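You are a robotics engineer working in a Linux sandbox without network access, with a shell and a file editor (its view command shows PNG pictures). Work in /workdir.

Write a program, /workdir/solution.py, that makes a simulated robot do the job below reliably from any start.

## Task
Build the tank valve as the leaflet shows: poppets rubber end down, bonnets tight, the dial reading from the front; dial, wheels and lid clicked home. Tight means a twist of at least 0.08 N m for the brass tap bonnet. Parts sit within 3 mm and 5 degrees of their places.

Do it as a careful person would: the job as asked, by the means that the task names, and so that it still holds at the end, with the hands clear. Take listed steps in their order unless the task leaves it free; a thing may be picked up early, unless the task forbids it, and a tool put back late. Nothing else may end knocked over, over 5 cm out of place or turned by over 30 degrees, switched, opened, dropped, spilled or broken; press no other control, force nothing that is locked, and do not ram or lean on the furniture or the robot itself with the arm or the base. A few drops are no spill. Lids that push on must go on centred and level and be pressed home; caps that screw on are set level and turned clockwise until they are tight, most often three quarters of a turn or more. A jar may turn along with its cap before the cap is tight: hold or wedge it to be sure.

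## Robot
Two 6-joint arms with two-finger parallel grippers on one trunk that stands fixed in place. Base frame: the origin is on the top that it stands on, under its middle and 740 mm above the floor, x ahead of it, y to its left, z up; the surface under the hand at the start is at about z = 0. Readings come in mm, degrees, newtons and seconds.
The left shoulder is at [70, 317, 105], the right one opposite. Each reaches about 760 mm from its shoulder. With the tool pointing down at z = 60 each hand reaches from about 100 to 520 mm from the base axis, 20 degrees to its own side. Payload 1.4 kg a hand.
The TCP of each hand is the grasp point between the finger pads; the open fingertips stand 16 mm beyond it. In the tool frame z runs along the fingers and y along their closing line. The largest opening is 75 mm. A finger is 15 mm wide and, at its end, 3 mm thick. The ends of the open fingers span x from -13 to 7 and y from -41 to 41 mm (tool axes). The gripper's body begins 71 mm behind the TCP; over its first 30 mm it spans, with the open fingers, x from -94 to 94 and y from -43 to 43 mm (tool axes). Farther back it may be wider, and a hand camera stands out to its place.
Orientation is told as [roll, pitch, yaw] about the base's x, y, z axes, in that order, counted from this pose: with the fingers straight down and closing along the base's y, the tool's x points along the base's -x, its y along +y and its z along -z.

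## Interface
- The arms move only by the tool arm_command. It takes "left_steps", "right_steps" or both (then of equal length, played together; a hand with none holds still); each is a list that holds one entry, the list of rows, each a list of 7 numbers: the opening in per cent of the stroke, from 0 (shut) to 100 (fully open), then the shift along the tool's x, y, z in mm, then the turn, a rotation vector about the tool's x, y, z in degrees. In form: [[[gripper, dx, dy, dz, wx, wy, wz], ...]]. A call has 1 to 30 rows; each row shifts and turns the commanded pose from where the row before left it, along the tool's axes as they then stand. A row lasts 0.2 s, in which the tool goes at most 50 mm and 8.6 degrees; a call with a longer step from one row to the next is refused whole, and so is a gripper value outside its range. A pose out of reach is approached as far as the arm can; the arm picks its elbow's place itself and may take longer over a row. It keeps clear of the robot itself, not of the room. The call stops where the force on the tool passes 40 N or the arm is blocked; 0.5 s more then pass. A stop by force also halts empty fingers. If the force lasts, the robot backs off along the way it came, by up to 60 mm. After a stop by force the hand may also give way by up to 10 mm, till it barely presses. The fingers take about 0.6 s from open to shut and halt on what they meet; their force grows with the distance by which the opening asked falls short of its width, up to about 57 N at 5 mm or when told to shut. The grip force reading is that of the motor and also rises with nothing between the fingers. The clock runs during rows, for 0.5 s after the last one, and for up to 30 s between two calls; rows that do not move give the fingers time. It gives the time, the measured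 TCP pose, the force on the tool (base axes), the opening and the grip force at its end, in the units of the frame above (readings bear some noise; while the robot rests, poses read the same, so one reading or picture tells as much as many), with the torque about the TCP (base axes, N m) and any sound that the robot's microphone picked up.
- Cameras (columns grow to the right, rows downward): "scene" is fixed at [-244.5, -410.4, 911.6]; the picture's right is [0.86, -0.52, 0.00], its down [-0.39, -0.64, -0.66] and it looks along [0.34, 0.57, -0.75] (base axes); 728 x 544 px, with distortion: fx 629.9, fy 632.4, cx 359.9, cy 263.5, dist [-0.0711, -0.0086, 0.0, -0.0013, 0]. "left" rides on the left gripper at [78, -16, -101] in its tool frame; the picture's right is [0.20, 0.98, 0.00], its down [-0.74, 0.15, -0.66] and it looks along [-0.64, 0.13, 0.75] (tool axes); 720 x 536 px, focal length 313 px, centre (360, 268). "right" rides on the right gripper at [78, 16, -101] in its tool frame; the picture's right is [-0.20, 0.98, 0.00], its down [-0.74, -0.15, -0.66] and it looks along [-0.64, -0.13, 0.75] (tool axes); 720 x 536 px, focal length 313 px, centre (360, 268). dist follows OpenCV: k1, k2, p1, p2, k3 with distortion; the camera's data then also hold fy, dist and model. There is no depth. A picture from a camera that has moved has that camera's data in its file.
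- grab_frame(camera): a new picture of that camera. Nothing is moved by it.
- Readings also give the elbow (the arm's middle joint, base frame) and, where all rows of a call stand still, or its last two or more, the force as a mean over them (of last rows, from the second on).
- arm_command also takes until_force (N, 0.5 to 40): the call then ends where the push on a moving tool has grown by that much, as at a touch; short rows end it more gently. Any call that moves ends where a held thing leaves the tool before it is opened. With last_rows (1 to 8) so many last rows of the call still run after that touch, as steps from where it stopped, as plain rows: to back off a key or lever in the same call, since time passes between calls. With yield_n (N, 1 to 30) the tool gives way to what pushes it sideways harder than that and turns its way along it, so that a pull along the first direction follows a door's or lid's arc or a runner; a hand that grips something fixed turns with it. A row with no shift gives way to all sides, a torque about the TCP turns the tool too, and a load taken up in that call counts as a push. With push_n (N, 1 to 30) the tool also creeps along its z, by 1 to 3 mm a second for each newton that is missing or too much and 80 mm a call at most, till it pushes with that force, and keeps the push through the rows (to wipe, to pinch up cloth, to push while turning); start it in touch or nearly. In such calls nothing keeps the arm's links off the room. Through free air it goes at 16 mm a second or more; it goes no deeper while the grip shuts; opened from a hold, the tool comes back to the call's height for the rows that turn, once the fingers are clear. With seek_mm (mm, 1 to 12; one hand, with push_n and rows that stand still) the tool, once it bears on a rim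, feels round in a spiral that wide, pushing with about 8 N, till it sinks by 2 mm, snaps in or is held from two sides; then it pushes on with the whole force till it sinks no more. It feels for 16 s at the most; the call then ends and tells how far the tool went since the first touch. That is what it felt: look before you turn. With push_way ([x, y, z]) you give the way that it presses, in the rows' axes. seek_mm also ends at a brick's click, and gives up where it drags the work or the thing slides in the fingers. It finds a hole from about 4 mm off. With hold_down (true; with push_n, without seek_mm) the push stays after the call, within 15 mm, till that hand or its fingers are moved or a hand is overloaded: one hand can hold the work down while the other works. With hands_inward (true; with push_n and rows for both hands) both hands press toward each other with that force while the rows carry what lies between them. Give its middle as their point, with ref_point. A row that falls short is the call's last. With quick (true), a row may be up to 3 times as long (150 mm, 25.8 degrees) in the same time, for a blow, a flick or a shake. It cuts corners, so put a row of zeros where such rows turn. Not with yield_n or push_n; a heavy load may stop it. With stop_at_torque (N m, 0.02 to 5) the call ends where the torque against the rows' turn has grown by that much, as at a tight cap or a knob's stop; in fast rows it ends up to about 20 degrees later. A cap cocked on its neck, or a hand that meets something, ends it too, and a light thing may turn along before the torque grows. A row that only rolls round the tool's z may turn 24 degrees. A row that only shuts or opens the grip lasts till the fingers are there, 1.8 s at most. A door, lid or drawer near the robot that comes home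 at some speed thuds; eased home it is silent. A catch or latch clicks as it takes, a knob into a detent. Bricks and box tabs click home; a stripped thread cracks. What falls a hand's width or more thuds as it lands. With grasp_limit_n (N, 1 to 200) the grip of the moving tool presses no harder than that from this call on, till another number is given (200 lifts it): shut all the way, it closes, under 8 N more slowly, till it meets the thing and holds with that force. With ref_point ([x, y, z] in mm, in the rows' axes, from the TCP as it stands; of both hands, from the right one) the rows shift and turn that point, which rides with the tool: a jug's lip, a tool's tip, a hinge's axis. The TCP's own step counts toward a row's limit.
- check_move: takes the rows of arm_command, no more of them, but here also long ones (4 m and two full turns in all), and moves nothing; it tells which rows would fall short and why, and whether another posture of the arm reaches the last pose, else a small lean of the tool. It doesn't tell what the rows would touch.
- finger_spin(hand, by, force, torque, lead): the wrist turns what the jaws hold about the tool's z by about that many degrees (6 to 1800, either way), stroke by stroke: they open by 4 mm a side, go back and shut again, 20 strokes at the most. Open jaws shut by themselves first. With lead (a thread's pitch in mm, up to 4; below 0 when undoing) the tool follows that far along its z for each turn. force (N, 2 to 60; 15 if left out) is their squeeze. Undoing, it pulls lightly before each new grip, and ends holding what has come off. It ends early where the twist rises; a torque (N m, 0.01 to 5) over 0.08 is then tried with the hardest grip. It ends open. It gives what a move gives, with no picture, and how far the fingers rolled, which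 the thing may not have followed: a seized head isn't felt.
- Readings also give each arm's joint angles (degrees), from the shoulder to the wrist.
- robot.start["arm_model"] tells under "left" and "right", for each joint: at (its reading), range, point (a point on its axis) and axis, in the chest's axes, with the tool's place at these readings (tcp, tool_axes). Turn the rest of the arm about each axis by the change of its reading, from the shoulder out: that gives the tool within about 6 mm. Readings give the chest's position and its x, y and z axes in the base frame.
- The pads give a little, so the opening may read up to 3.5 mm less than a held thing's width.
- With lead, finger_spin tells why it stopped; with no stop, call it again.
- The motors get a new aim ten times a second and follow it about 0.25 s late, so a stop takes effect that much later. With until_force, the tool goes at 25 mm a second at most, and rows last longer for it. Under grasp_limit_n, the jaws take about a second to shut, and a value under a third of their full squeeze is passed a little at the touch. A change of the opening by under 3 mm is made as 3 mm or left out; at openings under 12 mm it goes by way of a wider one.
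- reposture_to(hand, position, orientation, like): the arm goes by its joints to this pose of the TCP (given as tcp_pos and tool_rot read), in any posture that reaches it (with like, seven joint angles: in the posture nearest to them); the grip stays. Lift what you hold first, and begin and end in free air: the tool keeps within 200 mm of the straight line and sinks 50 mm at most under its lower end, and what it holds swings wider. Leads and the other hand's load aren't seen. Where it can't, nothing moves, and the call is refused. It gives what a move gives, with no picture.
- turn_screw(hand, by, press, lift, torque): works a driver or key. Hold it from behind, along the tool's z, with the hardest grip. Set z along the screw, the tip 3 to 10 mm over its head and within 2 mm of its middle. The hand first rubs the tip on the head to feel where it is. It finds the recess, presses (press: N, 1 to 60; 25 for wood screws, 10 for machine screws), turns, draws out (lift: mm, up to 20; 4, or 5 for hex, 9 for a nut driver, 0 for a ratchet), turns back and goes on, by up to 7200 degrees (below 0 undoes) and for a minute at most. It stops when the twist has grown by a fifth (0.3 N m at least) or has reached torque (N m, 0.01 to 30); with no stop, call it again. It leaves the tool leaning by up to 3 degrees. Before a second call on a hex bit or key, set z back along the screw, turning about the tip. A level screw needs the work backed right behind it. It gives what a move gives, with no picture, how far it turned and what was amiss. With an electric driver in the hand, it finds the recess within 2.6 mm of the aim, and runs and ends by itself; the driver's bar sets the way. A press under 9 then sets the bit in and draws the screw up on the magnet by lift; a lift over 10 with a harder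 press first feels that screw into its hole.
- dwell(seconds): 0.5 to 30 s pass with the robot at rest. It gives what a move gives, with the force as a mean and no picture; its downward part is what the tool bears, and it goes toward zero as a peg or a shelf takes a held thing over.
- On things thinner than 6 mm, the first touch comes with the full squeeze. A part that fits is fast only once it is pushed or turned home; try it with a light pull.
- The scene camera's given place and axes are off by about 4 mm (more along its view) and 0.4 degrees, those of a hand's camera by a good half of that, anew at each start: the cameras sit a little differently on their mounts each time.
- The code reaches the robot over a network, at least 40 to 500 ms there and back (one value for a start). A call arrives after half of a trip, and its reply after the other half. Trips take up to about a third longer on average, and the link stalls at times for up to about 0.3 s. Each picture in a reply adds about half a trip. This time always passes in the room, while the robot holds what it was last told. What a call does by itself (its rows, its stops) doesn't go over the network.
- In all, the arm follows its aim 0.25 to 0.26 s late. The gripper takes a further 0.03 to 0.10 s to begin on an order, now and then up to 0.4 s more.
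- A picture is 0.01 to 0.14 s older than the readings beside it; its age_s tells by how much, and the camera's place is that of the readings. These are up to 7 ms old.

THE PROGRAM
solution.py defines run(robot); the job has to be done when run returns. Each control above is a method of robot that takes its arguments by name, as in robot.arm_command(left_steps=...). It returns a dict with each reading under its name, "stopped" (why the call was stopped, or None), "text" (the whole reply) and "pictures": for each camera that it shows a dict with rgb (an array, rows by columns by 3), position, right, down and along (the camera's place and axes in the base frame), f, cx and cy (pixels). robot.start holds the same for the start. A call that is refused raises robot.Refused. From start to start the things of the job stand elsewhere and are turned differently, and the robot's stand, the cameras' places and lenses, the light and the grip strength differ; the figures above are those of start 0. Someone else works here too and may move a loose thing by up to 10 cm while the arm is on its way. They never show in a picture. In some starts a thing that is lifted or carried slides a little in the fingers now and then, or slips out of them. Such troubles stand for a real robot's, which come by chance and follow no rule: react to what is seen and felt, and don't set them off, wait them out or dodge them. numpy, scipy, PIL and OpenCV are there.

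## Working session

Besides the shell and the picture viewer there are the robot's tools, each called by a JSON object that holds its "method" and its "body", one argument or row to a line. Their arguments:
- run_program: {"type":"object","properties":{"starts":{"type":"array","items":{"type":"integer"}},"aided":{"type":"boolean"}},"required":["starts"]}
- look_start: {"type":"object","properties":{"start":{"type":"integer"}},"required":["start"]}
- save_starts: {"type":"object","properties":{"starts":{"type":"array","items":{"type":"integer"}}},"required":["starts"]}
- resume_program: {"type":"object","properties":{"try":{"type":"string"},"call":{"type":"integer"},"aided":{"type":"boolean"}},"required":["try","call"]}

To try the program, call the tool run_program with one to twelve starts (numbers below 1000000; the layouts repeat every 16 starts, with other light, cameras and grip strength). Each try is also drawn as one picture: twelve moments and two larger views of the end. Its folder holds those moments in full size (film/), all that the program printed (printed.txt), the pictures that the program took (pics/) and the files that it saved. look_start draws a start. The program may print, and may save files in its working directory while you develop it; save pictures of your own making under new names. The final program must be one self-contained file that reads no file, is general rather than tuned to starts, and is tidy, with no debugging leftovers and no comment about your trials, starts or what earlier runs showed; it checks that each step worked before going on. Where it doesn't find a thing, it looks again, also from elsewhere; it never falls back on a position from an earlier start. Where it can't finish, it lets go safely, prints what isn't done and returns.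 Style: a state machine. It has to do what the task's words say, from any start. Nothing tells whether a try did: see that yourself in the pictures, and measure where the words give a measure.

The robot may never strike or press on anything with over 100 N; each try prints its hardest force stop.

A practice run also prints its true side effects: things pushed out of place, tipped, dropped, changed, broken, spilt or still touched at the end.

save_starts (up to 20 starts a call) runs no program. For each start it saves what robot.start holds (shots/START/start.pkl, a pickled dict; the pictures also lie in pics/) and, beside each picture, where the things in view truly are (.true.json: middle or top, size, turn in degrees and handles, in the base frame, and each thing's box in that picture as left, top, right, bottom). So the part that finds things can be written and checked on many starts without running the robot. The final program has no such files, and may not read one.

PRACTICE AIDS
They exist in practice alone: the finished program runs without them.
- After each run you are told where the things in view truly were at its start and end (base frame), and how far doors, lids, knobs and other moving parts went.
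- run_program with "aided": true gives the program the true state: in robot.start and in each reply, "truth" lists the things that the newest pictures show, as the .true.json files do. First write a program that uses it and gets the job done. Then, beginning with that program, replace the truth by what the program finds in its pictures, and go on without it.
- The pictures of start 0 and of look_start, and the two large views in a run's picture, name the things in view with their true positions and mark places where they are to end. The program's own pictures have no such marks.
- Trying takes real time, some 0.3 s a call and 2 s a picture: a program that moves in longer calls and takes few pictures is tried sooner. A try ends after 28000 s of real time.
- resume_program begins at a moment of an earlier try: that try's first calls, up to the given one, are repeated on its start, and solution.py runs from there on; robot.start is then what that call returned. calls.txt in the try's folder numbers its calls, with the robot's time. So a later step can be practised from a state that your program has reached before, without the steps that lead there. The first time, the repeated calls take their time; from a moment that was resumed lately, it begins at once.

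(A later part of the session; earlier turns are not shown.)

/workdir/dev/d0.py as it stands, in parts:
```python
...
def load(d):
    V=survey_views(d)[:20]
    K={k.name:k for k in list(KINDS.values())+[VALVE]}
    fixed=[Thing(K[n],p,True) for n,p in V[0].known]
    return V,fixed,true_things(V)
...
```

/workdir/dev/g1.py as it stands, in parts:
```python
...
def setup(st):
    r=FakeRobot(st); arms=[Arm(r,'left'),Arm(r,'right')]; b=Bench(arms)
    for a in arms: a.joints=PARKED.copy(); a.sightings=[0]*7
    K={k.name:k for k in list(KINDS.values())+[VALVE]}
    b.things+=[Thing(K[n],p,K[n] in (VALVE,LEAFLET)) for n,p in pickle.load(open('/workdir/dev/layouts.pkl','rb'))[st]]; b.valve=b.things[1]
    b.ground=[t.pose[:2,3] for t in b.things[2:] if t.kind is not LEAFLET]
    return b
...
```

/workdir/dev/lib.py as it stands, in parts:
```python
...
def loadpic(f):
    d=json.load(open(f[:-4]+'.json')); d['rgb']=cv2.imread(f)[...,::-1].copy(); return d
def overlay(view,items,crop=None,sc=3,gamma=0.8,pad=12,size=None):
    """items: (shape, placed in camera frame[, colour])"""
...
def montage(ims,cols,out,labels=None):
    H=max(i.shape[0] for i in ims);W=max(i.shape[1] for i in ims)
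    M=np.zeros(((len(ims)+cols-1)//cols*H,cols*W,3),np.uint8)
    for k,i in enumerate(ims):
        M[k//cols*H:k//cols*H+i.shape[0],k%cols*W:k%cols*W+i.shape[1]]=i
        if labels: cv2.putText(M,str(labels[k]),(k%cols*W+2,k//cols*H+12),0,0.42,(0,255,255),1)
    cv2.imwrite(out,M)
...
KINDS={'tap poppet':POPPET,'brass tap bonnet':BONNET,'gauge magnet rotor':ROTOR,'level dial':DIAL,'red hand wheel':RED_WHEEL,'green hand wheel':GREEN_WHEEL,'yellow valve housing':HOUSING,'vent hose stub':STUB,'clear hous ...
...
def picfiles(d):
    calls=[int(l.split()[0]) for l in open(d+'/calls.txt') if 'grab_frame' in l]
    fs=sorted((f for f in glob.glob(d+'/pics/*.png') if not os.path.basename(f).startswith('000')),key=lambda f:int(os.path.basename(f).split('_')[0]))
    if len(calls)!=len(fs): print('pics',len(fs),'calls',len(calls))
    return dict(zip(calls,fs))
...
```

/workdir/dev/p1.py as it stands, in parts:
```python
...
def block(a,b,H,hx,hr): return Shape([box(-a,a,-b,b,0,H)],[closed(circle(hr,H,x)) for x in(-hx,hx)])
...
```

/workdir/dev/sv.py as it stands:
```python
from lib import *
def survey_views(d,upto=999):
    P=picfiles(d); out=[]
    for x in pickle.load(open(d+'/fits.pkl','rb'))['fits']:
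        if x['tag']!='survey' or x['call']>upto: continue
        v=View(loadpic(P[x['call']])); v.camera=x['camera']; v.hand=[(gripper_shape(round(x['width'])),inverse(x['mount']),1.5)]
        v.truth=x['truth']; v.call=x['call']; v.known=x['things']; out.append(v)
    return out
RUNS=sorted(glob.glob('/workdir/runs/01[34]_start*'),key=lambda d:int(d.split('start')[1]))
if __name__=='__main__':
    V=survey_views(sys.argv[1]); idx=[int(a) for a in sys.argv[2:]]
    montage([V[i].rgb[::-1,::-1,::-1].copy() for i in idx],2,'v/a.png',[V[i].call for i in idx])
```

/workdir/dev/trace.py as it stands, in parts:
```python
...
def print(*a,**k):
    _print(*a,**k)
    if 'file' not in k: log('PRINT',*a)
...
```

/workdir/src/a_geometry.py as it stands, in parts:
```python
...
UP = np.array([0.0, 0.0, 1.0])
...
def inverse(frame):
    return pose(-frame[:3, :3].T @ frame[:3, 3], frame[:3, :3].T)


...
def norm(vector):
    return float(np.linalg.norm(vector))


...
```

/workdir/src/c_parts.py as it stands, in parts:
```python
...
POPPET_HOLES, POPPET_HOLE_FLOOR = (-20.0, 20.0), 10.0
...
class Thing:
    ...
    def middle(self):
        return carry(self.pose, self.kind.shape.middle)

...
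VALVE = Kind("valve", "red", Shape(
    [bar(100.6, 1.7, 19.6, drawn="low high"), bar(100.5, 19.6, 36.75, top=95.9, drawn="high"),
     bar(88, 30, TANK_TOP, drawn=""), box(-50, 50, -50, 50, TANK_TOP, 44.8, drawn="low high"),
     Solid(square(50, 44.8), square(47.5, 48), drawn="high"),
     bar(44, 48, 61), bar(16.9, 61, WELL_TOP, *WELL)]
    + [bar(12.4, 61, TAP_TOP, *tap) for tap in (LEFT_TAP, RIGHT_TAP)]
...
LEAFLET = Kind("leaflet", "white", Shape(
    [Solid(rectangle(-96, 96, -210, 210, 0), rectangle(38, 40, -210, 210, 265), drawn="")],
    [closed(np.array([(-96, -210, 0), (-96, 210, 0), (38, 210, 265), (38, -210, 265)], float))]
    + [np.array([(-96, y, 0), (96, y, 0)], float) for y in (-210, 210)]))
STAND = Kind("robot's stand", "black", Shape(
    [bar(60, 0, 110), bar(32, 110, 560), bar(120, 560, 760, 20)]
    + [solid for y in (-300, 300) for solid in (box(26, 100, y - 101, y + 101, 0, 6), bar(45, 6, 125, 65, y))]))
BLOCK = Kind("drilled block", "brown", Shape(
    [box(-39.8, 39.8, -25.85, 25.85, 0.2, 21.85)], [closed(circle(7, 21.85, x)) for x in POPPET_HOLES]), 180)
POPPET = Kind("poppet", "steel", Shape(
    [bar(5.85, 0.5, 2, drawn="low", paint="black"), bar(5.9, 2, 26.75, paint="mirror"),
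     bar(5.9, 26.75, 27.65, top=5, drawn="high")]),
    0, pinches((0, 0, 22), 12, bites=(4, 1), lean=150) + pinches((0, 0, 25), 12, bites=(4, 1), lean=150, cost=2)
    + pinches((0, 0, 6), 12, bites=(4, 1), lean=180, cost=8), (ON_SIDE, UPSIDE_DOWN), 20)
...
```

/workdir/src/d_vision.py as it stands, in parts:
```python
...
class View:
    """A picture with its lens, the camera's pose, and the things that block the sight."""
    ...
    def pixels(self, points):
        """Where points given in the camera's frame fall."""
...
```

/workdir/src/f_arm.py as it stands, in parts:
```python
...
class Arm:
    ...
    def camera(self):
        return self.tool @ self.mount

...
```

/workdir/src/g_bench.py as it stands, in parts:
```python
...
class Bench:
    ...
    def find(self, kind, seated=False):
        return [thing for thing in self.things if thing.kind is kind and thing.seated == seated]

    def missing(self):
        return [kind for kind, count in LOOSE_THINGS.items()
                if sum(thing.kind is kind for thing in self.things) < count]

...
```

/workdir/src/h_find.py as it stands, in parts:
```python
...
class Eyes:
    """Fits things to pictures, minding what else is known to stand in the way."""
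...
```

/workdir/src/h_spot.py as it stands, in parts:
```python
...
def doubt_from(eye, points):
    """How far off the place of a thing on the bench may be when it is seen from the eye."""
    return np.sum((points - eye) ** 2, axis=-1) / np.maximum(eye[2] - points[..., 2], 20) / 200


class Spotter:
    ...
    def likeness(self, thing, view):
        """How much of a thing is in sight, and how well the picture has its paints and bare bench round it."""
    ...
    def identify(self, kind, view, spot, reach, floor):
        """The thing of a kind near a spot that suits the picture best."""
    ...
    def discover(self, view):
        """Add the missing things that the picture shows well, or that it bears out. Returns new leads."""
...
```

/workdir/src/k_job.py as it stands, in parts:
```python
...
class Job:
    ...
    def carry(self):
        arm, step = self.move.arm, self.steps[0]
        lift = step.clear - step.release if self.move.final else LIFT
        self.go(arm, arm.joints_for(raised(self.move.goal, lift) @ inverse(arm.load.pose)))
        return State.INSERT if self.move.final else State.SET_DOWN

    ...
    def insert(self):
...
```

```bash
cd /workdir && cat > dev/d15.py <<'E'
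"""re-run discovery on the survey views of an unaided run with the things known at that time: d15.py run_dir kind"""
from sv import *
K={k.name:k for k in list(KINDS.values())+[VALVE,STAND]}
d=sys.argv[1]; kind=eval(sys.argv[2]); lo,hi=(int(a) for a in sys.argv[3:5]) if len(sys.argv)>3 else (0,999)
S=None
for v in survey_views(d):
    if not lo<=v.call<=hi: continue
    b=Bench([]); b.things=[Thing(K[n],p,K[n] in (VALVE,STAND,LEAFLET)) for n,p in v.known]; b.valve=b.things[1]
    if kind not in b.missing(): continue
    m=b.missing; b.missing=lambda m=m:[k for k in m() if k is kind]
    leads=S.leads if S else []
    S=Spotter(b,Eyes(b)); S.leads=leads; n=len(b.things)
    L=S.discover(v)
    print(v.call,'block' if b.find(BLOCK) else '','FOUND',[t.middle for t in b.things[n:]],'leads',[(round(l.score,2),l.thing.middle.round().tolist(),round(l.thing.doubt,1)) for l in L])
E
OMP_NUM_THREADS=1 python3 dev/d15.py runs/015_start96 POPPET; OMP_NUM_THREADS=1 python3 dev/d15.py runs/015_start104 POPPET; grep -h "poppet" runs/015_start96/*.txt | grep -v "^ *[0-9]* c" | head; ls runs/015_start96
```

```text
7  FOUND [] leads []
24  FOUND [] leads [(np.float64(0.4), [256.0, 72.0, 14.0], np.float64(1.4))]
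22  FOUND [] leads [(np.float64(0.41), [341.0, 659.0, 14.0], np.float64(8.9))]
17  FOUND [] leads []
11  FOUND [] leads []
15 block FOUND [] leads [(np.float64(0.53), [168.0, 415.0, 24.0], np.float64(2.6))]
28 block FOUND [] leads []
34 block FOUND [] leads []
9 block FOUND [] leads []
26 block FOUND [] leads []
13 block FOUND [] leads []
19 block FOUND [] leads []
30 block FOUND [] leads [(np.float64(0.49), [168.0, 414.0, 24.0], np.float64(3.7)), (np.float64(0.4), [341.0, 653.0, 15.0], np.float64(10.1))]
32 block FOUND [] leads []
35 block FOUND [] leads []
38 block FOUND [] leads [(np.float64(0.43), [336.0, 670.0, 14.0], np.float64(2.2))]
41 block FOUND [] leads [(np.float64(0.38), [107.0, -155.0, 14.0], np.float64(1.2)), (np.float64(0.37), [139.0, -138.0, 14.0], np.float64(1.3))]
44 block FOUND [array([168.08, 418.45,  21.85])] leads []
46 block FOUND [] leads []
47 block FOUND [] leads []
49 block FOUND [] leads []
52 block FOUND [array([167.96, 414.78,  24.09])] leads []
55 block FOUND [] leads []
57 block FOUND [] leads []
58 block FOUND [] leads []
60 block FOUND [] leads []
62 block FOUND [] leads [(np.float64(0.47), [168.0, 419.0, 24.0], np.float64(2.0))]
64 block FOUND [] leads []
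66 block FOUND [] leads []
67 block FOUND [] leads []
70 block FOUND [] leads []
73 block FOUND [array([167.19, 417.03,  21.08])] leads []
76 block FOUND [] leads []
96 block FOUND [] leads []
97 block FOUND [] leads []
100 block FOUND [] leads [(np.float64(0.49), [69.0, 396.0, 14.0], np.float64(3.1)), (np.float64(0.44), [169.0, 417.0, 24.0], np.float64(2.0))]
102 block FOUND [] leads []
104 block FOUND [] leads []
107 block FOUND [] leads []
108 block FOUND [] leads []
111 block FOUND [] leads []
114 block FOUND [] leads []
116 block FOUND [] leads []
118 block FOUND [] leads []
119 block FOUND [] leads []
121 block FOUND [] leads []
123 block FOUND [] leads []
125 block FOUND [] leads []
129 block FOUND [] leads []
132 block FOUND [] leads []
26  FOUND [] leads [(np.float64(0.36), [449.0, 72.0, 14.0], np.float64(2.3))]
13 block FOUND [] leads [(np.float64(0.52), [240.0, 108.0, 14.0], np.float64(1.4)), (np.float64(0.37), [312.0, -404.0, 14.0], np.float64(6.0))]
22 block FOUND [] leads []
19 block FOUND [] leads [(np.float64(0.38), [569.0, 280.0, 15.0], np.float64(5.8))]
11 block FOUND [array([240.07, 108.51,  14.07])] leads []
34 block FOUND [] leads []
7 block FOUND [] leads []
30 block FOUND [] leads []
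17 block FOUND [] leads []
24 block FOUND [] leads []
28 block FOUND [] leads []
9 block FOUND [array([240.1 , 108.14,  14.07])] leads []
15 block FOUND [] leads [(np.float64(0.48), [239.0, 109.0, 14.0], np.float64(1.1))]
32 block FOUND [array([239.18, 108.47,  14.07])] leads []
35 block FOUND [] leads []
38 block FOUND [] leads []
41 block FOUND [] leads [(np.float64(0.47), [306.0, -341.0, 14.0], np.float64(1.4)), (np.float64(0.37), [308.0, -375.0, 14.0], np.float64(1.4))]
43 block FOUND [] leads [(np.float64(0.37), [89.0, 205.0, 14.0], np.float64(2.0))]
45 block FOUND [] leads []
46 block FOUND [] leads []
49 block FOUND [] leads []
51 block FOUND [] leads []
54 block FOUND [] leads []
57 block FOUND [] leads []
58 block FOUND [] leads []
60 block FOUND [array([239.61, 110.13,  14.07])] leads []
63 block FOUND [] leads []
66 block FOUND [] leads []
69 block FOUND [] leads []
70 block FOUND [] leads []
72 block FOUND [] leads []
75 block FOUND [] leads []
78 block FOUND [] leads []
105 block FOUND [] leads []
106 block FOUND [] leads []
109 block FOUND [] leads []
111 block FOUND [] leads []
114 block FOUND [] leads []
117 block FOUND [] leads []
118 block FOUND [] leads []
121 block FOUND [] leads []
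124 block FOUND [] leads []
127 block FOUND [] leads []
128 block FOUND [] leads []
131 block FOUND [] leads []
134 block FOUND [] leads []
137 block FOUND [] leads []
140 block FOUND [] leads []
141 block FOUND [] leads []
143 block FOUND [] leads []
146 block FOUND [] leads []
The right poppet is nowhere to be seen.
Not done: right poppet, left bonnet, right bonnet, rotor, dial, red wheel, green wheel, housing, left hose stub, right hose stub, lid
calls.txt
film
film.png
fits.pkl
log.txt
pics
printed.txt
solution.py
```

```bash
cd /workdir && cat > dev/d16.py <<'E'
"""in-block poppet scores, full and empty holes"""
from sv import *
from multiprocessing import Pool
K={k.name:k for k in list(KINDS.values())+[VALVE,STAND]}
LAY=pickle.load(open('/workdir/dev/layouts.pkl','rb'))
def go(d):
    st=int(d.split('start')[1]); pop=[p[:3,3] for n,p in LAY[st%16] if n=='poppet']; out=[]
    for v in survey_views(d):
        if v.call>90 and '015' not in d: break
        b=Bench([]); b.things=[Thing(K[n],p,K[n] in (VALVE,STAND,LEAFLET)) for n,p in v.known if n!='poppet']; b.valve=b.things[1]
        if not b.find(BLOCK) or not v.hand or v.focal[0]>400: continue
        S=Spotter(b,Eyes(b)); block=b.find(BLOCK)[0]
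        for x in POPPET_HOLES:
            spot=carry(block.pose,UP*POPPET_HOLE_FLOOR+POPPET.shape.middle+(x,0,0)); db=doubt_from(v.camera[:3,3],spot)
            if db>4.5: continue
            l=S.identify(POPPET,v,spot,5,POPPET_HOLE_FLOOR)
            if l.score>0: out.append((st,v.call,x,min(norm(p[:2]-spot[:2]) for p in pop)<12,round(l.score,2),round(db,1),round(S.likeness(l.thing,v)[0],1)))
    return out
with Pool(2) as p:
    for o in p.imap(go,sorted(glob.glob('/workdir/runs/015_*'))+RUNS):
        if o: print(o[0][0],' '.join(f"{'+' if f else '-'}{c}{'ab'[x>0]}:{s:.2f}" for _,c,x,f,s,db,ins in o if ins>0.4))
E
OMP_NUM_THREADS=1 python3 dev/d16.py
```

```text
100 +7a:0.52 +35a:0.59 +17a:0.53 +38a:0.54 +38b:0.53 +42a:0.60 +42b:0.63 +68a:0.58 +68b:0.60 +78a:0.49 +78b:0.43 +80a:0.55 +80b:0.49 +83a:0.46 +83b:0.59 +272a:0.13 +272b:0.17 +278a:0.12 +278b:0.11 +285a:0.25 +285b:0.23 +297a:0.16 +319a:0.08 +319b:0.05
101 -7a:0.12 -9a:0.12 -19a:0.13 +19b:0.48 -35a:0.18 +39b:0.37 -53a:0.12 +53b:0.59 -209a:0.13 +209b:0.11 -218a:0.21 +218b:0.20 -224a:0.11 +224b:0.13 -255a:0.12 +255b:0.10 -283a:0.20 +283b:0.19 -288a:0.12
102 -17a:0.20 +17b:0.41 -28a:0.12 +28b:0.42 -26a:0.14 +26b:0.60 -15a:0.14 +15b:0.52 -11a:0.16 +11b:0.60 -9a:0.19 +9b:0.47 -315a:0.26 +315b:0.32 -317a:0.19 -319a:0.14 +319b:0.15 -333a:0.14 -339a:0.12 -343a:0.13 +343b:0.18 -352a:0.13 +352b:0.10 -355a:0.14 +357b:0.23 -359a:0.18 +359b:0.17 -370a:0.15 +370b:0.15 -432a:0.16 +432b:0.15
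104 -22a:0.11 +22b:0.56 -19a:0.07 +19b:0.54 -34a:0.08 +34b:0.59 -7a:0.17 -17a:0.12 +17b:0.64 -24a:0.11 -9a:0.17 +9b:0.63 +15b:0.55 -32a:0.17 -54a:0.09 +54b:0.59 -118a:0.16 +118b:0.12
96 +15a:0.57 +30a:0.59 +30b:0.63 +38b:0.31 +44a:0.42 +44b:0.45 +52a:0.57 +52b:0.48 +62a:0.47 +62b:0.48 +100a:0.44 +100b:0.19
97 -17a:0.11 +17b:0.57 -11a:0.09 -33a:0.15 -31a:0.12 +31b:0.64 -39a:0.21 +39b:0.50multiprocessing.pool.RemoteTraceback: 
"""
Traceback (most recent call last):
  File "/workdir/dev/d16.py", line 8, in go
    for v in survey_views(d):
             ~~~~~~~~~~~~^^^
  File "/workdir/dev/sv.py", line 4, in survey_views
    for x in pickle.load(open(d+'/fits.pkl','rb'))['fits']:
                         ~~~~^^^^^^^^^^^^^^^^^^^^
FileNotFoundError: [Errno 2] No such file or directory: '/workdir/runs/015_start98/fits.pkl'
"""

The above exception was the direct cause of the following exception:

Traceback (most recent call last):
  File "/workdir/dev/d16.py", line 20, in <module>
    for o in p.imap(go,sorted(glob.glob('/workdir/runs/015_*'))+RUNS):
             ~~~~~~^^^^^^^^^^^^^^^^^^^^^^^^^^^^^^^^^^^^^^^^^^^^^^^^^^
FileNotFoundError: [Errno 2] No such file or directory: '/workdir/runs/015_start98/fits.pkl'
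```

```bash
cd /workdir && cat dev/sl2.py && OMP_NUM_THREADS=1 python3 dev/sl2.py 2>&1 | cut -c1-200 | tail -60
```

```text
import glob,re,numpy as np,sys
for f in sorted(glob.glob(sys.argv[1]+'/log.txt')):
    L=open(f).read().split('\n'); seq=[]; name=None
    def flush():
        if len(seq)>1:
            a=np.array([s[1] for s in seq]); d=a-a[0]
            if np.abs(d[:,:3]).max()>1.5 or np.abs(d[:,3:]).max()>3:
                print(f[5:18],name); 
                for s in seq[:5]: print('     ',s[0],s[1],s[2])
    n=0
    for i,l in enumerate(L):
        if 'MOVE' in l: flush(); seq=[]; name=l[l.index('MOVE')+5:][:90]; n+=1
        if 'in hand' in l:
            seq.append((l.split()[1],np.array([float(x) for x in re.search(r'\[(.*?)\]',l).group(1).split()]),re.search(r'q[\d.]+',L[i-1]).group(0)))
    flush()
Traceback (most recent call last):
  File "/workdir/dev/sl2.py", line 2, in <module>
    for f in sorted(glob.glob(sys.argv[1]+'/log.txt')):
                              ~~~~~~~~^^^
IndexError: list index out of range
```

```bash
cd /workdir && grep -n "PRINT\|^.\{0,12\}MOVE" runs/015_start100/log.txt runs/015_start101/log.txt runs/015_start102/log.txt | cut -c1-220; cat runs/015_start98/printed.txt runs/015_start99/printed.txt
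```

```text
runs/015_start100/log.txt:149:1417 c76  MOVE left poppet left cost 5.5 from [353.2 144.9  24.2] tilt 15/15 w 12 bite 0 final
runs/015_start100/log.txt:170:1428 c83  MOVE left poppet left cost 5.3 from [352.3 147.4  24.1] tilt 15/15 w 12 bite 0 final
runs/015_start100/log.txt:230:1448 c105 MOVE right poppet right cost 7.2 from [367.  107.5  24.2] tilt 23/23 w 12 bite 0 final
runs/015_start100/log.txt:282:1467 c124 MOVE left bonnet right cost 1.8 from [162.5  96.3  16.2] tilt 8/8 w 22 bite 4.0 final
runs/015_start100/log.txt:378:1562 c166 MOVE right bonnet left cost 23.4 from [310.7 210.   11. ] tilt 38/52 w 25 bite 4 final
runs/015_start100/log.txt:465:1659 c203 MOVE rotor right cost 5.1 from [415.7  46.4  10.1] tilt 15/15 w 20 bite 1 final
runs/015_start100/log.txt:514:1678 c220 MOVE dial left cost 3.6 from [412.1 298.2   7.5] tilt 15/15 w 36 bite 4 final
runs/015_start100/log.txt:581:1711 c246 MOVE red wheel right cost 1.4 from [220.   57.1   8. ] tilt 8/8 w 33 bite 4 final
runs/015_start100/log.txt:641:1737 c270 PRINT Setback: the red wheel has not stayed in its place
runs/015_start100/log.txt:813:1844 c358 PRINT The red wheel is nowhere to be seen.
runs/015_start100/log.txt:817:1846 c359 PRINT Not done: red wheel, green wheel, housing, left hose stub, right hose stub, lid
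runs/015_start101/log.txt:103: 816 c53  MOVE left poppet right cost 3.3 from [277.  -59.6  24.1] tilt 0/0 w 12 bite 4 final
runs/015_start101/log.txt:154:1385 c71  MOVE right poppet right cost 3.4 from [ 357.6 -151.8   14.1] tilt 0/0 w 12 bite 4 final
runs/015_start101/log.txt:203:1406 c88  MOVE left bonnet right cost 0.8 from [262.8  17.1  16.2] tilt 0/0 w 22 bite 4.0 final
runs/015_start101/log.txt:295:1497 c128 MOVE right bonnet right cost 58.0 from [166.9  27.7  11. ] tilt 0/0 w 25 bite 4 RELAY [112.  103.9  11. ]
runs/015_start101/log.txt:327:1513 c141 MOVE right bonnet right cost 22.6 from [119.1  89.9  11. ] tilt 30/60 w 25 bite 4 final
runs/015_start101/log.txt:422:1606 c183 MOVE rotor right cost 5.1 from [356.5 122.5  10.1] tilt 8/8 w 20 bite 4 final
runs/015_start101/log.txt:479:1631 c204 PRINT Setback: the rotor has not stayed in its place
runs/015_start101/log.txt:644:1768 c288 PRINT The rotor is nowhere to be seen.
runs/015_start101/log.txt:648:1770 c289 PRINT Not done: rotor, dial, red wheel, green wheel, housing, left hose stub, right hose stub, lid
runs/015_start102/log.txt:92:1378 c46  MOVE left poppet right cost 3.8 from [168.1 -64.1  24.1] tilt 0/0 w 12 bite 4 final
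runs/015_start102/log.txt:143:1398 c64  MOVE right poppet right cost 3.9 from [281.3 -33.4  14.1] tilt 0/0 w 12 bite 4 final
runs/015_start102/log.txt:192:1415 c81  MOVE left bonnet right cost 1.6 from [293.9  16.7  16.2] tilt 8/8 w 22 bite 4.0 final
runs/015_start102/log.txt:272:1493 c115 MOVE right bonnet left cost 48.4 from [266.3 177.1  11. ] tilt 52/38 w 25 bite 1 RELAY [120. 120.   0.]
runs/015_start102/log.txt:308:1512 c130 MOVE right bonnet right cost 1.8 from [122.1 120.4  59.6] tilt 15/15 w 22 bite 4.0 final
runs/015_start102/log.txt:316:1517 c133 MOVE right bonnet right cost 1.8 from [131.3 128.8  54.6] tilt 15/15 w 22 bite 4.0 final
runs/015_start102/log.txt:324:1520 c135 MOVE right bonnet right cost 1.8 from [120.8 132.   49.5] tilt 15/15 w 22 bite 4.0 final
runs/015_start102/log.txt:330:1522 c137 MOVE right bonnet left cost 19.3 from [117.7 135.   44.7] tilt 52/38 w 25 bite 4 final
runs/015_start102/log.txt:338:1527 c140 MOVE right bonnet left cost 58.1 from [120.4 151.5  44.8] tilt 0/0 w 25 bite 4 RELAY [106.1  38.   11. ]
runs/015_start102/log.txt:347:1530 c142 MOVE right bonnet left cost 31.9 from [121.  163.1  11. ] tilt 37/52 w 25 bite 4 final
runs/015_start102/log.txt:434:1617 c179 MOVE rotor right cost 4.3 from [292.1  98.2  10.1] tilt 0/0 w 20 bite 4 final
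runs/015_start102/log.txt:493:1642 c202 MOVE dial right cost 3.1 from [401.7  37.2   7.5] tilt 15/15 w 36 bite 4 final
runs/015_start102/log.txt:544:1663 c221 MOVE red wheel right cost 2.0 from [508.1 -80.1   8. ] tilt 15/15 w 33 bite 4 final
runs/015_start102/log.txt:598:1688 c241 MOVE green wheel right cost 1.4 from [205.6  82.3   8. ] tilt 8/8 w 33 bite 4 final
runs/015_start102/log.txt:650:1711 c260 MOVE housing right cost 5.4 from [ 107.2 -619.3   37.6] tilt 15/15 w 3 bite 8 final
runs/015_start102/log.txt:668:1721 c268 PRINT Setback: the housing has slipped out of the fingers
runs/015_start102/log.txt:677:1723 c270 MOVE housing right cost 5.4 from [ 322.8 -454.2   37.6] tilt 15/15 w 3 bite 8 final
runs/015_start102/log.txt:739:1745 c294 MOVE left hose stub right cost 20.0 from [ 299.1 -651.8   18.9] tilt 8/8 w 40 bite 4.0 RELAY [ 270. -510.    0.]
runs/015_start102/log.txt:758:1756 c303 PRINT Setback: the hose stub has slipped out of the fingers
runs/015_start102/log.txt:835:1810 c341 PRINT Setback: no arm can bring the left hose stub to its place
runs/015_start102/log.txt:860:1829 c352 PRINT Setback: there is no clear way for the left arm
runs/015_start102/log.txt:863:1830 c352 PRINT Setback: there is no clear way for the left arm
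runs/015_start102/log.txt:866:1830 c352 PRINT Setback: there is no clear way for the left arm
runs/015_start102/log.txt:910:1860 c373 MOVE left hose stub right cost 30.6 from [ 241.2 -302.2   18.9] tilt 0/0 w 26 bite 5 RELAY [ 270. -510.    0.]
runs/015_start102/log.txt:942:1875 c386 MOVE left hose stub right cost 4.4 from [ 270.5 -508.8   18.9] tilt 15/15 w 31.5 bite 5 final
runs/015_start102/log.txt:1070:1959 c445 PRINT The right hose stub is nowhere to be seen.
runs/015_start102/log.txt:1074:1961 c446 PRINT Not done: right hose stub, lid
Setback: the green wheel has slipped out of the fingers
Setback: there is no clear way for the right arm
Setback: there is no clear way for the right arm
Setback: there is no clear way for the right arm
Setback: there is no clear way for the right arm
Setback: there is no clear way for the left arm
Setback: there is no clear way for the left arm
Setback: there is no clear way for the left arm
Setback: there is no clear way for the left arm
Setback: there is no clear way for the left arm
Setback: there is no clear way for the left arm
Setback: there is no clear way for the left arm
Not done: green wheel, housing, left hose stub, right hose stub, lid
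```

```bash
cd /workdir && OMP_NUM_THREADS=1 python3 dev/sl2.py 'runs/01[3-5]_*' 2>&1 | cut -c1-200 | tail -120
```

```text
013_start4/lo rotor right cost 5.1 from [416.   47.   10.5] tilt 15/15 w 20 bite 1 final
      c176 [ 0.5  0.2  1.9  0.1 -0.9  0.1] q0.83
      c178 [-0.5  0.3  1.8  0.   1.8  0.1] q0.77
      c180 [-1.1  0.2  1.6  0.1  3.9  0.1] q0.79
013_start4/lo green wheel right cost 3.0 from [169. 227.   8.] tilt 23/23 w 33 bite 4 final
      c252 [-0.   0.4 -0.1  0.1  0.6 -0. ] q0.78
      c254 [-1.7  0.4  1.2  0.4 12.1 -0.4] q0.54
      c257 [-1.7  0.5  1.2  0.5 12.1 -0.5] q0.54
      c261 [-2.   0.5  1.2  0.6 13.  -0.5] q0.54
      c263 [-1.9  0.5  1.3  0.5 13.5 -0.5] q0.53
013_start4/lo left hose stub right cost 5.2 from [ 275.6 -590.3   18.9] tilt 15/15 w 31.5 bite 5 final
      c305 [-0.6  0.5 -1.9 -0.3  0.1 -0.3] q0.80
      c307 [ 0.2  0.7 -0.2  0.7  1.3 -0.1] q0.83
      c310 [ 0.1  0.7  0.   0.9  1.3 -0.1] q0.83
015_start100/ red wheel right cost 1.4 from [220.   57.1   8. ] tilt 8/8 w 33 bite 4 final
      c254 [-2.2  0.2  2.   0.6 -0.9  0.1] q0.76
      c256 [-7.3 -0.   9.6  0.8 13.4 -0.1] q0.62
      c258 [-7.2 -0.1  9.6  0.9 12.8 -0.3] q0.62
015_start101/ rotor right cost 5.1 from [356.5 122.5  10.1] tilt 8/8 w 20 bite 4 final
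      c192 [-0.1  0.3 -0.9  0.7 -1.   0. ] q0.90
      c194 [-4.6 -0.3  3.3  0.2  5.3  0.1] q0.81
      c197 [-4.6 -0.4  3.5  0.2  4.4  0.1] q0.75
      c201 [-4.6 -0.4  3.5  0.2  4.6  0.1] q0.84
015_start99/l left bonnet left cost 3.0 from [328.3 186.1  16.2] tilt 23/23 w 22 bite 4.0 final
      c130 [-0.9 -0.3 -0.2  0.2  0.  -0. ] q0.82
      c132 [ 0.5 -0.5  1.6  0.  -0.3  0.1] q0.83
      c134 [ 0.6 -0.5  1.5 -0.1 -0.1  0.1] q0.83
```

```bash
cd /workdir && sed -n 581,641p runs/015_start100/log.txt | grep -v "lag mm" | cut -c1-230; echo; sed -n 422,479p runs/015_start101/log.txt | grep -v "lag mm" | cut -c1-230
```

```text
1711 c246 MOVE red wheel right cost 1.4 from [220.   57.1   8. ] tilt 8/8 w 33 bite 4 final
1711 c246 APPROACH
1713 c247       arm l 16  t777 tcp [286.4, 299.1, 432.2] F [-0.3, -0.3, -0.4] w 44.9
1715 c248       arm r 17  t782 tcp [219.2, 58.2, 72.4] F [1.5, 1.8, 0.2] w 54.7
1716 c249    confirm red wheel True at [219.5  58.5   8.6] tilt 0 yaw 17 doubt 1.1 scores [0.68, 0.68, 0.68, 0.67]
1716 c249 GRASP
1716 c250       arm r 2  t783 tcp [219.6, 59.6, 51.6] F [0.2, -0.1, -0.1] w 54.7
1717 c251       arm r 6 {'until_force': 12} t785 tcp [218.2, 58.8, 27.2] F [0.0, 0.7, 0.9] w 54.7
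1718 c252       arm r 3 {'grasp_limit_n': 30.0} t788 tcp [218.3, 58.4, 26.2] F [0.7, 0.0, 0.6] w 32.9
1719 c253       arm r 5  t789 tcp [218.2, 58.6, 68.1] F [-1.1, -0.5, -1.3] w 32.9
1720 c254    load red wheel q0.76 94 at [220.   60.7  48.8] tilt 0.8 yaw 17.2
1720 c254       in hand [-2.2  0.2  2.   0.6 -0.9  0.1]
1720 c254 CARRY
1721 c255       arm r 8  t792 tcp [328.7, -74.8, 149.1] F [0.9, 0.0, 1.2] w 32.9
1721 c255 INSERT
1722 c256    load red wheel q0.62 87 at [332.2 -71.6 124.6] tilt 14.1 yaw -0.5
1722 c256       in hand [-7.3 -0.   9.6  0.8 13.4 -0.1]
1723 c256    base valve q0.82 617 at [315.8 -99.6  38.3] tilt 0.3 yaw 0.1
1723 c256       base off [ 0.3  0.1 -0.2  0.3 -0.1  0.1]
1723 c256       over seat [  1.3  -0.  116.9 -10.4  10.    0.2]
1724 c257       arm r 3 {'until_force': 10} t794 tcp [321.7, -79.2, 136.8] F [0.7, 1.1, 1.2] w 32.9
1725 c258    load red wheel q0.62 86 at [328.6 -72.5 114.6] tilt 0.6 yaw 0.2
1725 c258       in hand [-7.2 -0.1  9.6  0.9 12.8 -0.3]
1725 c258    base valve q0.87 708 at [ 316.5 -100.1   38.7] tilt 0.3 yaw 0.0
1725 c258       base off [ 1.  -0.4  0.2  0.3 -0.2 -0. ]
1725 c258       over seat [ -1.5   1.  106.2   0.3  -0.1   0.2]
1726 c259       arm r 1  t796 tcp [322.4, -80.0, 136.8] F [0.0, -0.6, -0.5] w 32.9
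1726 c260       arm r 1  t797 tcp [324.0, -79.5, 138.0] F [-1.2, -0.2, -0.3] w 32.9
1727 c261       arm r 1  t798 tcp [322.9, -80.3, 135.8] F [-1.1, -1.5, -0.7] w 32.9
1728 c262       arm r 1  t799 tcp [322.8, -80.7, 136.6] F [1.1, 0.8, -0.5] w 32.9
1729 c263       arm r 1  t800 tcp [323.1, -80.3, 137.1] F [-0.1, -0.3, -0.9] w 32.9
1730 c264       arm r 3 {'until_force': 7} t801 tcp [323.6, -79.8, 132.3] F [0.4, 0.5, 0.1] w 32.9
1731 c265       arm r 5 {'until_force': 7} t804 tcp [323.3, -80.1, 125.4] F [-0.6, -0.6, -0.1] w 32.9 stopped in row 5 (right hand): the force on the tool changed by as much as was asked
1734 c266       arm r 13 {'until_force': 30} t808 tcp [321.2, -80.9, 100.2] F [-3.1, -2.9, 15.3] w 32.2
1735 c267       arm r 3  t809 tcp [321.4, -80.7, 101.8] F [-2.1, -1.5, 1.6] w 32.2
1736 c268       arm r 3  t811 tcp [321.4, -80.6, 101.6] F [-0.3, -0.2, 0.8] w 42.3
1736 c269       arm r 4  t812 tcp [322.3, -80.3, 126.6] F [0.3, 0.0, -1.0] w 42.3
1736 c269 CHECK
1737 c270    base valve q0.88 735 at [315.5 -99.1  38.8] tilt 0.3 yaw 0.2
1737 c270       base off [ 0.   0.7  0.3  0.2 -0.2  0.2]
1737 c270    check red wheel q0.25 123 at [329.1 -72.5  98.6] tilt 1.0 yaw 7.2
1737 c270       off [-0.2  0.2 -2.3 -0.7 -0.7  7.2]
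1737 c270 PRINT Setback: the red wheel has not stayed in its place

1606 c183 MOVE rotor right cost 5.1 from [356.5 122.5  10.1] tilt 8/8 w 20 bite 4 final
1606 c183 APPROACH
1608 c184       arm r 18  t707 tcp [348.7, 139.8, 82.2] F [-1.8, -2.1, -1.5] w 41.6
1609 c185    confirm rotor True at [357.5 123.6  10.4] tilt 0 yaw 0 doubt 1.0 scores [0.72, 0.71]
1609 c185 GRASP
1610 c186       arm r 2  t710 tcp [347.6, 136.5, 60.0] F [-1.0, -1.2, 0.2] w 41.6
1611 c187       arm r 5 {'until_force': 12} t712 tcp [350.8, 139.3, 39.8] F [1.5, 1.1, 0.2] w 41.6
1611 c188       arm r 1  t713 tcp [348.7, 138.3, 33.7] F [1.7, 1.3, -0.1] w 41.6
1612 c189       arm r 1  t714 tcp [349.7, 140.4, 38.5] F [-1.8, -2.3, -0.3] w 41.6
1613 c190       arm r 3 {'grasp_limit_n': 20} t717 tcp [349.8, 140.6, 37.9] F [-2.2, -0.9, 0.4] w 19.0
1615 c191       arm r 5  t719 tcp [348.6, 138.4, 84.3] F [-2.0, -2.5, -0.3] w 19.0
1616 c192    load rotor q0.90 89 at [357.7 123.7  58.7] tilt 1.2 yaw 0.3
1616 c192       in hand [-0.1  0.3 -0.9  0.7 -1.   0. ]
1616 c192 CARRY
1619 c193       arm r 28  t727 tcp [298.1, -286.7, 133.0] F [1.0, 0.7, -0.4] w 19.0
1619 c193 INSERT
1620 c194    load rotor q0.81 89 at [ 293.7 -296.9  108.1] tilt 6.3 yaw 164.7
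1620 c194       in hand [-4.6 -0.3  3.3  0.2  5.3  0.1]
1620 c194    base valve q0.74 871 at [ 314.6 -302.2   39.5] tilt 0.2 yaw -0.2
1620 c194       base off [-1.1 -1.5  1.  -0.1 -0.2 -0.2]
1620 c194       over seat [-0.2 -4.2 97.2  5.7  2.1 -0.2]
1621 c195       arm r 2  t730 tcp [297.3, -295.4, 138.9] F [1.1, -0.1, 0.5] w 19.0
1623 c196       arm r 6 {'until_force': 10} t732 tcp [297.6, -296.9, 113.9] F [-0.2, 0.4, 0.2] w 19.0
1624 c197    load rotor q0.75 86 at [ 292.2 -302.8   88.2] tilt 0.8 yaw 164.9
1624 c197       in hand [-4.6 -0.4  3.5  0.2  4.4  0.1]
1624 c197    base valve q0.70 909 at [ 314.4 -301.7   38.7] tilt 0.2 yaw -0.2
1624 c197       base off [-1.3 -1.   0.2  0.  -0.2 -0.2]
1624 c197       over seat [-0.2  1.1 77.9 -0.7 -0.5  0.1]
1625 c198       arm r 1  t734 tcp [298.1, -295.2, 110.3] F [-0.8, 0.6, 1.0] w 19.0
1626 c199       arm r 3 {'until_force': 7} t736 tcp [297.1, -294.0, 106.6] F [1.1, 0.3, 0.3] w 19.0
1627 c200       arm r 5 {'until_force': 7} t738 tcp [296.8, -294.8, 104.4] F [0.2, -0.2, 0.8] w 19.0 stopped in row 4 (right hand): the force on the tool changed by as much as was asked
1628 c201    load rotor q0.84 56 at [ 291.6 -301.4   78.5] tilt 0.6 yaw 164.7
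1628 c201       in hand [-4.6 -0.4  3.5  0.2  4.6  0.1]
1628 c201    base valve q0.71 893 at [ 314.  -301.7   38.5] tilt 0.1 yaw -0.2
1628 c201       base off [-1.7 -1.1  0.   0.  -0.1 -0.2]
1628 c201       over seat [ 0.3 -0.1 68.4 -0.1  0.5 -0.1]
1629 c202       arm r 3  t741 tcp [297.2, -294.0, 104.3] F [0.7, 0.4, 0.3] w 28.9
1630 c203       arm r 5  t743 tcp [297.1, -295.1, 142.4] F [-1.3, 0.2, -1.3] w 28.9
1630 c203 CHECK
1631 c204    base valve q0.71 864 at [ 314.4 -301.5   38.7] tilt 0.2 yaw -0.2
1631 c204       base off [-1.3 -0.9  0.2  0.  -0.2 -0.2]
1631 c204    check rotor q0.35 77 at [ 293.4 -300.9   68.4] tilt 0.7 yaw 164.7
1631 c204       off [ 0.2  0.3 -3.4 -0.6  0.2  0. ]
1631 c204 PRINT Setback: the rotor has not stayed in its place
```

```bash
cd /workdir && sed -n 272,312p runs/015_start102/log.txt | grep -v "lag mm" | cut -c1-260; echo; sed -n 295,327p runs/015_start101/log.txt | grep -v "lag mm" | cut -c1-230
```

```text
1493 c115 MOVE right bonnet left cost 48.4 from [266.3 177.1  11. ] tilt 52/38 w 25 bite 1 RELAY [120. 120.   0.]
1493 c115 APPROACH
1494 c116       arm r 13  t372 tcp [284.4, -299.4, 432.4] F [0.8, 1.0, -0.9] w 34.5
1496 c117       arm l 13  t376 tcp [257.6, 176.3, 75.0] F [0.2, 0.3, 0.6] w 47.5
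1497 c118    confirm bonnet True at [264.8 176.7  10. ] tilt 90 yaw -14 doubt 1.9 scores [0.69, 0.68, 0.44, 0.41]
1497 c118 GRASP
1498 c119       arm l 2  t378 tcp [256.2, 178.1, 51.6] F [0.0, -0.7, -0.1] w 47.5
1498 c120       arm l 5 {'until_force': 12} t380 tcp [254.5, 176.5, 26.8] F [0.5, 0.6, 0.2] w 47.5
1499 c121       arm l 3 {'grasp_limit_n': 30.0} t382 tcp [254.6, 176.9, 26.9] F [-0.6, 0.0, -0.4] w 24.4
1500 c122       arm l 5  t384 tcp [253.5, 177.9, 69.1] F [1.1, -0.9, -1.5] w 24.4
1501 c123    load bonnet q0.74 174 at [263.4 176.6  51.9] tilt 89.3 yaw 150.1
1501 c123       in hand [-0.3 -0.6  0.6 -0.1  0.7 -0.4]
1501 c123 CARRY
1504 c124       arm l 18  t389 tcp [159.0, 124.9, 252.2] F [0.0, 0.7, -1.4] w 24.4
1506 c125       arm l 18  t393 tcp [107.5, 122.9, 78.8] F [0.2, 0.1, -0.7] w 24.4
1506 c125 SET_DOWN
1507 c126    load bonnet q0.88 175 at [122.2 120.5  62.4] tilt 0.4 yaw -30.2
1507 c126       in hand [-0.2 -0.6  0.5 -0.1  0.8 -0.5]
1508 c127       arm l 4  t394 tcp [107.5, 123.0, 76.6] F [-0.6, -0.3, -0.8] w 24.4 left hand out of reach, approached as far as the arm can: row 1 (row 1: the arm would meet the robot's body; short by 7.0 mm and 0.0 degrees)
1511 c128       arm l 25 {'until_force': 5} t400 tcp [107.3, 122.7, 76.0] F [0.8, 0.6, 0.6] w 24.4
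1511 c129       arm l 3  t402 tcp [106.7, 121.9, 76.2] F [-0.1, 1.1, 1.0] w 34.4
1512 c130       arm l 6  t404 tcp [108.2, 122.6, 121.5] F [0.5, -0.8, -0.8] w 34.4
1512 c130 RECOVER
1512 c130 SURVEY
1512 c130 PLAN
1512 c130 MOVE right bonnet right cost 1.8 from [122.1 120.4  59.6] tilt 15/15 w 22 bite 4.0 final
1512 c130 APPROACH
1514 c131       arm l 30  t411 tcp [285.2, 300.2, 430.4] F [-0.4, -0.1, 1.3] w 34.4
1516 c132       arm r 20  t416 tcp [131.0, 106.4, 117.0] F [0.1, -0.8, 0.8] w 44.5

1497 c128 MOVE right bonnet right cost 58.0 from [166.9  27.7  11. ] tilt 0/0 w 25 bite 4 RELAY [112.  103.9  11. ]
1497 c128 APPROACH
1499 c129       arm r 15  t466 tcp [161.5, 46.3, 74.7] F [0.7, -1.5, -0.9] w 47.5
1500 c130    confirm bonnet True at [166.1  27.   11.3] tilt 90 yaw -7 doubt 0.9 scores [0.62, 0.62, 0.62, 0.31]
1500 c130 GRASP
1501 c131       arm r 2  t468 tcp [159.2, 47.0, 58.4] F [0.3, 0.0, 0.5] w 47.5
1502 c132       arm r 6 {'until_force': 12} t471 tcp [159.6, 49.5, 31.6] F [0.1, -0.1, 0.1] w 47.5
1503 c133       arm r 3 {'grasp_limit_n': 30.0} t473 tcp [159.7, 49.3, 31.7] F [-0.4, 0.4, -0.1] w 24.4
1504 c134       arm r 5  t475 tcp [160.0, 48.3, 74.6] F [0.3, -1.2, -1.0] w 24.4
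1504 c135    load bonnet q0.71 259 at [166.3  28.7  54.3] tilt 90.9 yaw -6.1
1504 c135       in hand [ 0.2  0.3 -0.1 -0.3 -0.8  0.6]
1504 c135 CARRY
1507 c136       arm r 22  t482 tcp [105.6, 120.7, 80.8] F [-0.2, -3.0, -0.6] w 24.4
1507 c136 SET_DOWN
1508 c137    load bonnet q0.72 258 at [119.9  90.1  58.1] tilt 90.3 yaw 71.8
1508 c137       in hand [ 0.3  0.3 -0.1 -0.2 -1.   0.6]
1510 c138       arm r 4  t485 tcp [104.5, 121.5, 41.7] F [-0.6, -1.4, 0.1] w 24.4
1511 c139       arm r 7 {'until_force': 5} t487 tcp [103.6, 122.4, 35.0] F [0.1, 1.5, 1.4] w 24.4 stopped in row 5 (right hand): the force on the tool changed by as much as was asked
1512 c140       arm r 3  t488 tcp [103.8, 121.3, 33.9] F [0.1, 0.6, -0.5] w 34.4
1512 c141       arm r 6  t491 tcp [106.0, 119.7, 79.4] F [0.8, 1.8, -0.6] w 34.4
1512 c141 RECOVER
1512 c141 SURVEY
1512 c141 PLAN
1513 c141 MOVE right bonnet right cost 22.6 from [119.1  89.9  11. ] tilt 30/60 w 25 bite 4 final
```

```bash
cd /workdir && NOBASE=1 RAW=1 R=45 OMP_NUM_THREADS=1 python3 dev/show.py runs/015_start101 194 197 201 204 && cp v/a.png v/b.png &&  NOBASE=1 RAW=1 R=55 OMP_NUM_THREADS=1 python3 dev/show.py runs/015_start100 254 256 258 270 && python3 -c "
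import cv2,numpy as np
a,b=cv2.imread('v/b.png'),cv2.imread('v/a.png'); w=min(a.shape[1],b.shape[1]); cv2.imwrite('v/a.png',np.vstack([a[:,:w],b[:,:w]]))"
```

```text
(no output)
```

View /workdir/v/a.png

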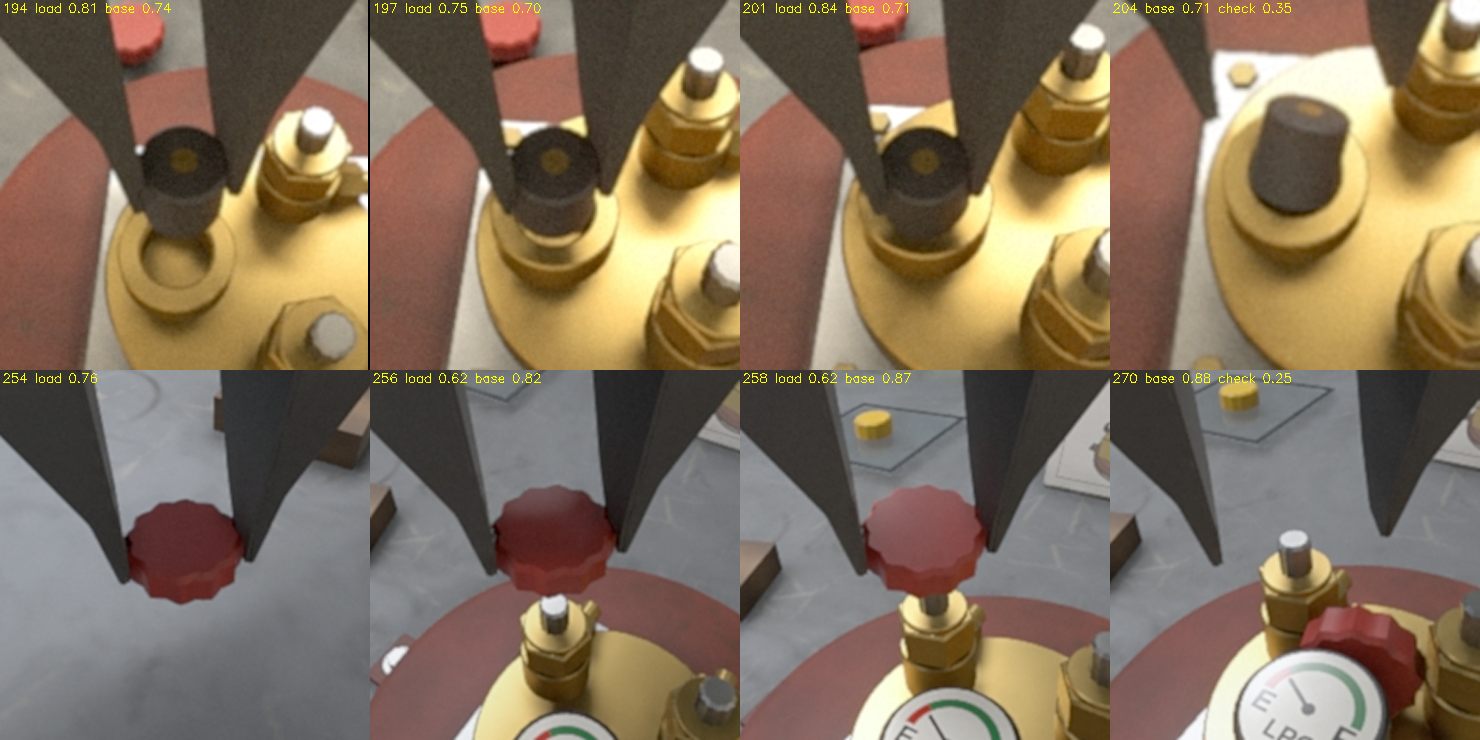

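```bash
cd /workdir && cat > /tmp/q.py <<'E'
import sys; sys.path.insert(0,'dev')
from lib import *
ims=[];labs=[]
for d,cs in (('runs/015_start101',(192,194,197)),('runs/015_start100',(254,256,258)),('runs/013_start4',(252,254,257)),('runs/013_start4',(176,178,180))):
    P=picfiles(d); F=pickle.load(open(d+'/fits.pkl','rb'))['fits']; crop=None
    for c in cs:
        x=[x for x in F if x['call']==c and x['tag']=='load'][0]
        v=View(loadpic(P[c]))
        if crop is None:
            u=v.pixels(carry(inverse(x['camera'])@x['pose'],(0,0,9))); crop=np.r_[u-52,u+52].astype(int)
        im=overlay(v,[],crop,size=250,gamma=.6)[::-1,::-1].copy()
        for k in range(0,250,50): im[k,::3]=(0,255,255); im[::3,k]=(0,255,255)
        ims.append(im); labs.append(f'{d[-3:]} {c}')
montage(ims,6,'v/a.png',labs)
E
OMP_NUM_THREADS=1 python3 /tmp/q.py; grep -A1 " load " runs/013_start4/log.txt | grep -A1 "c25[247]\|c17[68]\|c180" | cut -c1-170
```

```text
 298 c176    load rotor q0.83 105 at [414.8  48.5  53.3] tilt 1.5 yaw -100.0 TRUE [414.0, 47.0, 54.0] 0 -100.0
 298 c176       in hand [ 0.5  0.2  1.9  0.1 -0.9  0.1]
--
 301 c178    load rotor q0.77 103 at [293.9 -98.6 114.4] tilt 2.8 yaw -30.2 TRUE [294.0, -99.0, 115.0] 2 -30.0
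 301 c178       in hand [-0.5  0.3  1.8  0.   1.8  0.1]
--
 303 c180    load rotor q0.79 103 at [ 292.8 -101.4   86. ] tilt 2.2 yaw -30.0 TRUE [292.0, -102.0, 87.0] 1 -30.0
 303 c180       in hand [-1.1  0.2  1.6  0.1  3.9  0.1]
--
--
 360 c252    load green wheel q0.78 95 at [169.6 227.5  52.6] tilt 0.3 yaw -134.7 TRUE [169.0, 227.0, 53.0] 0 -150.0
 360 c252       in hand [-0.   0.4 -0.1  0.1  0.6 -0. ]
--
 363 c254    load green wheel q0.54 96 at [ 327.9 -126.7  128.4] tilt 11.9 yaw -165.4 TRUE [328.0, -126.0, 130.0] 0 180.0
 363 c254       in hand [-1.7  0.4  1.2  0.4 12.1 -0.4]
--
 366 c257    load green wheel q0.54 96 at [ 329.6 -127.1  115.5] tilt 0.5 yaw -165.0 TRUE [329.0, -127.0, 117.0] 12 179.0
 366 c257       in hand [-1.7  0.5  1.2  0.5 12.1 -0.5]
--
```

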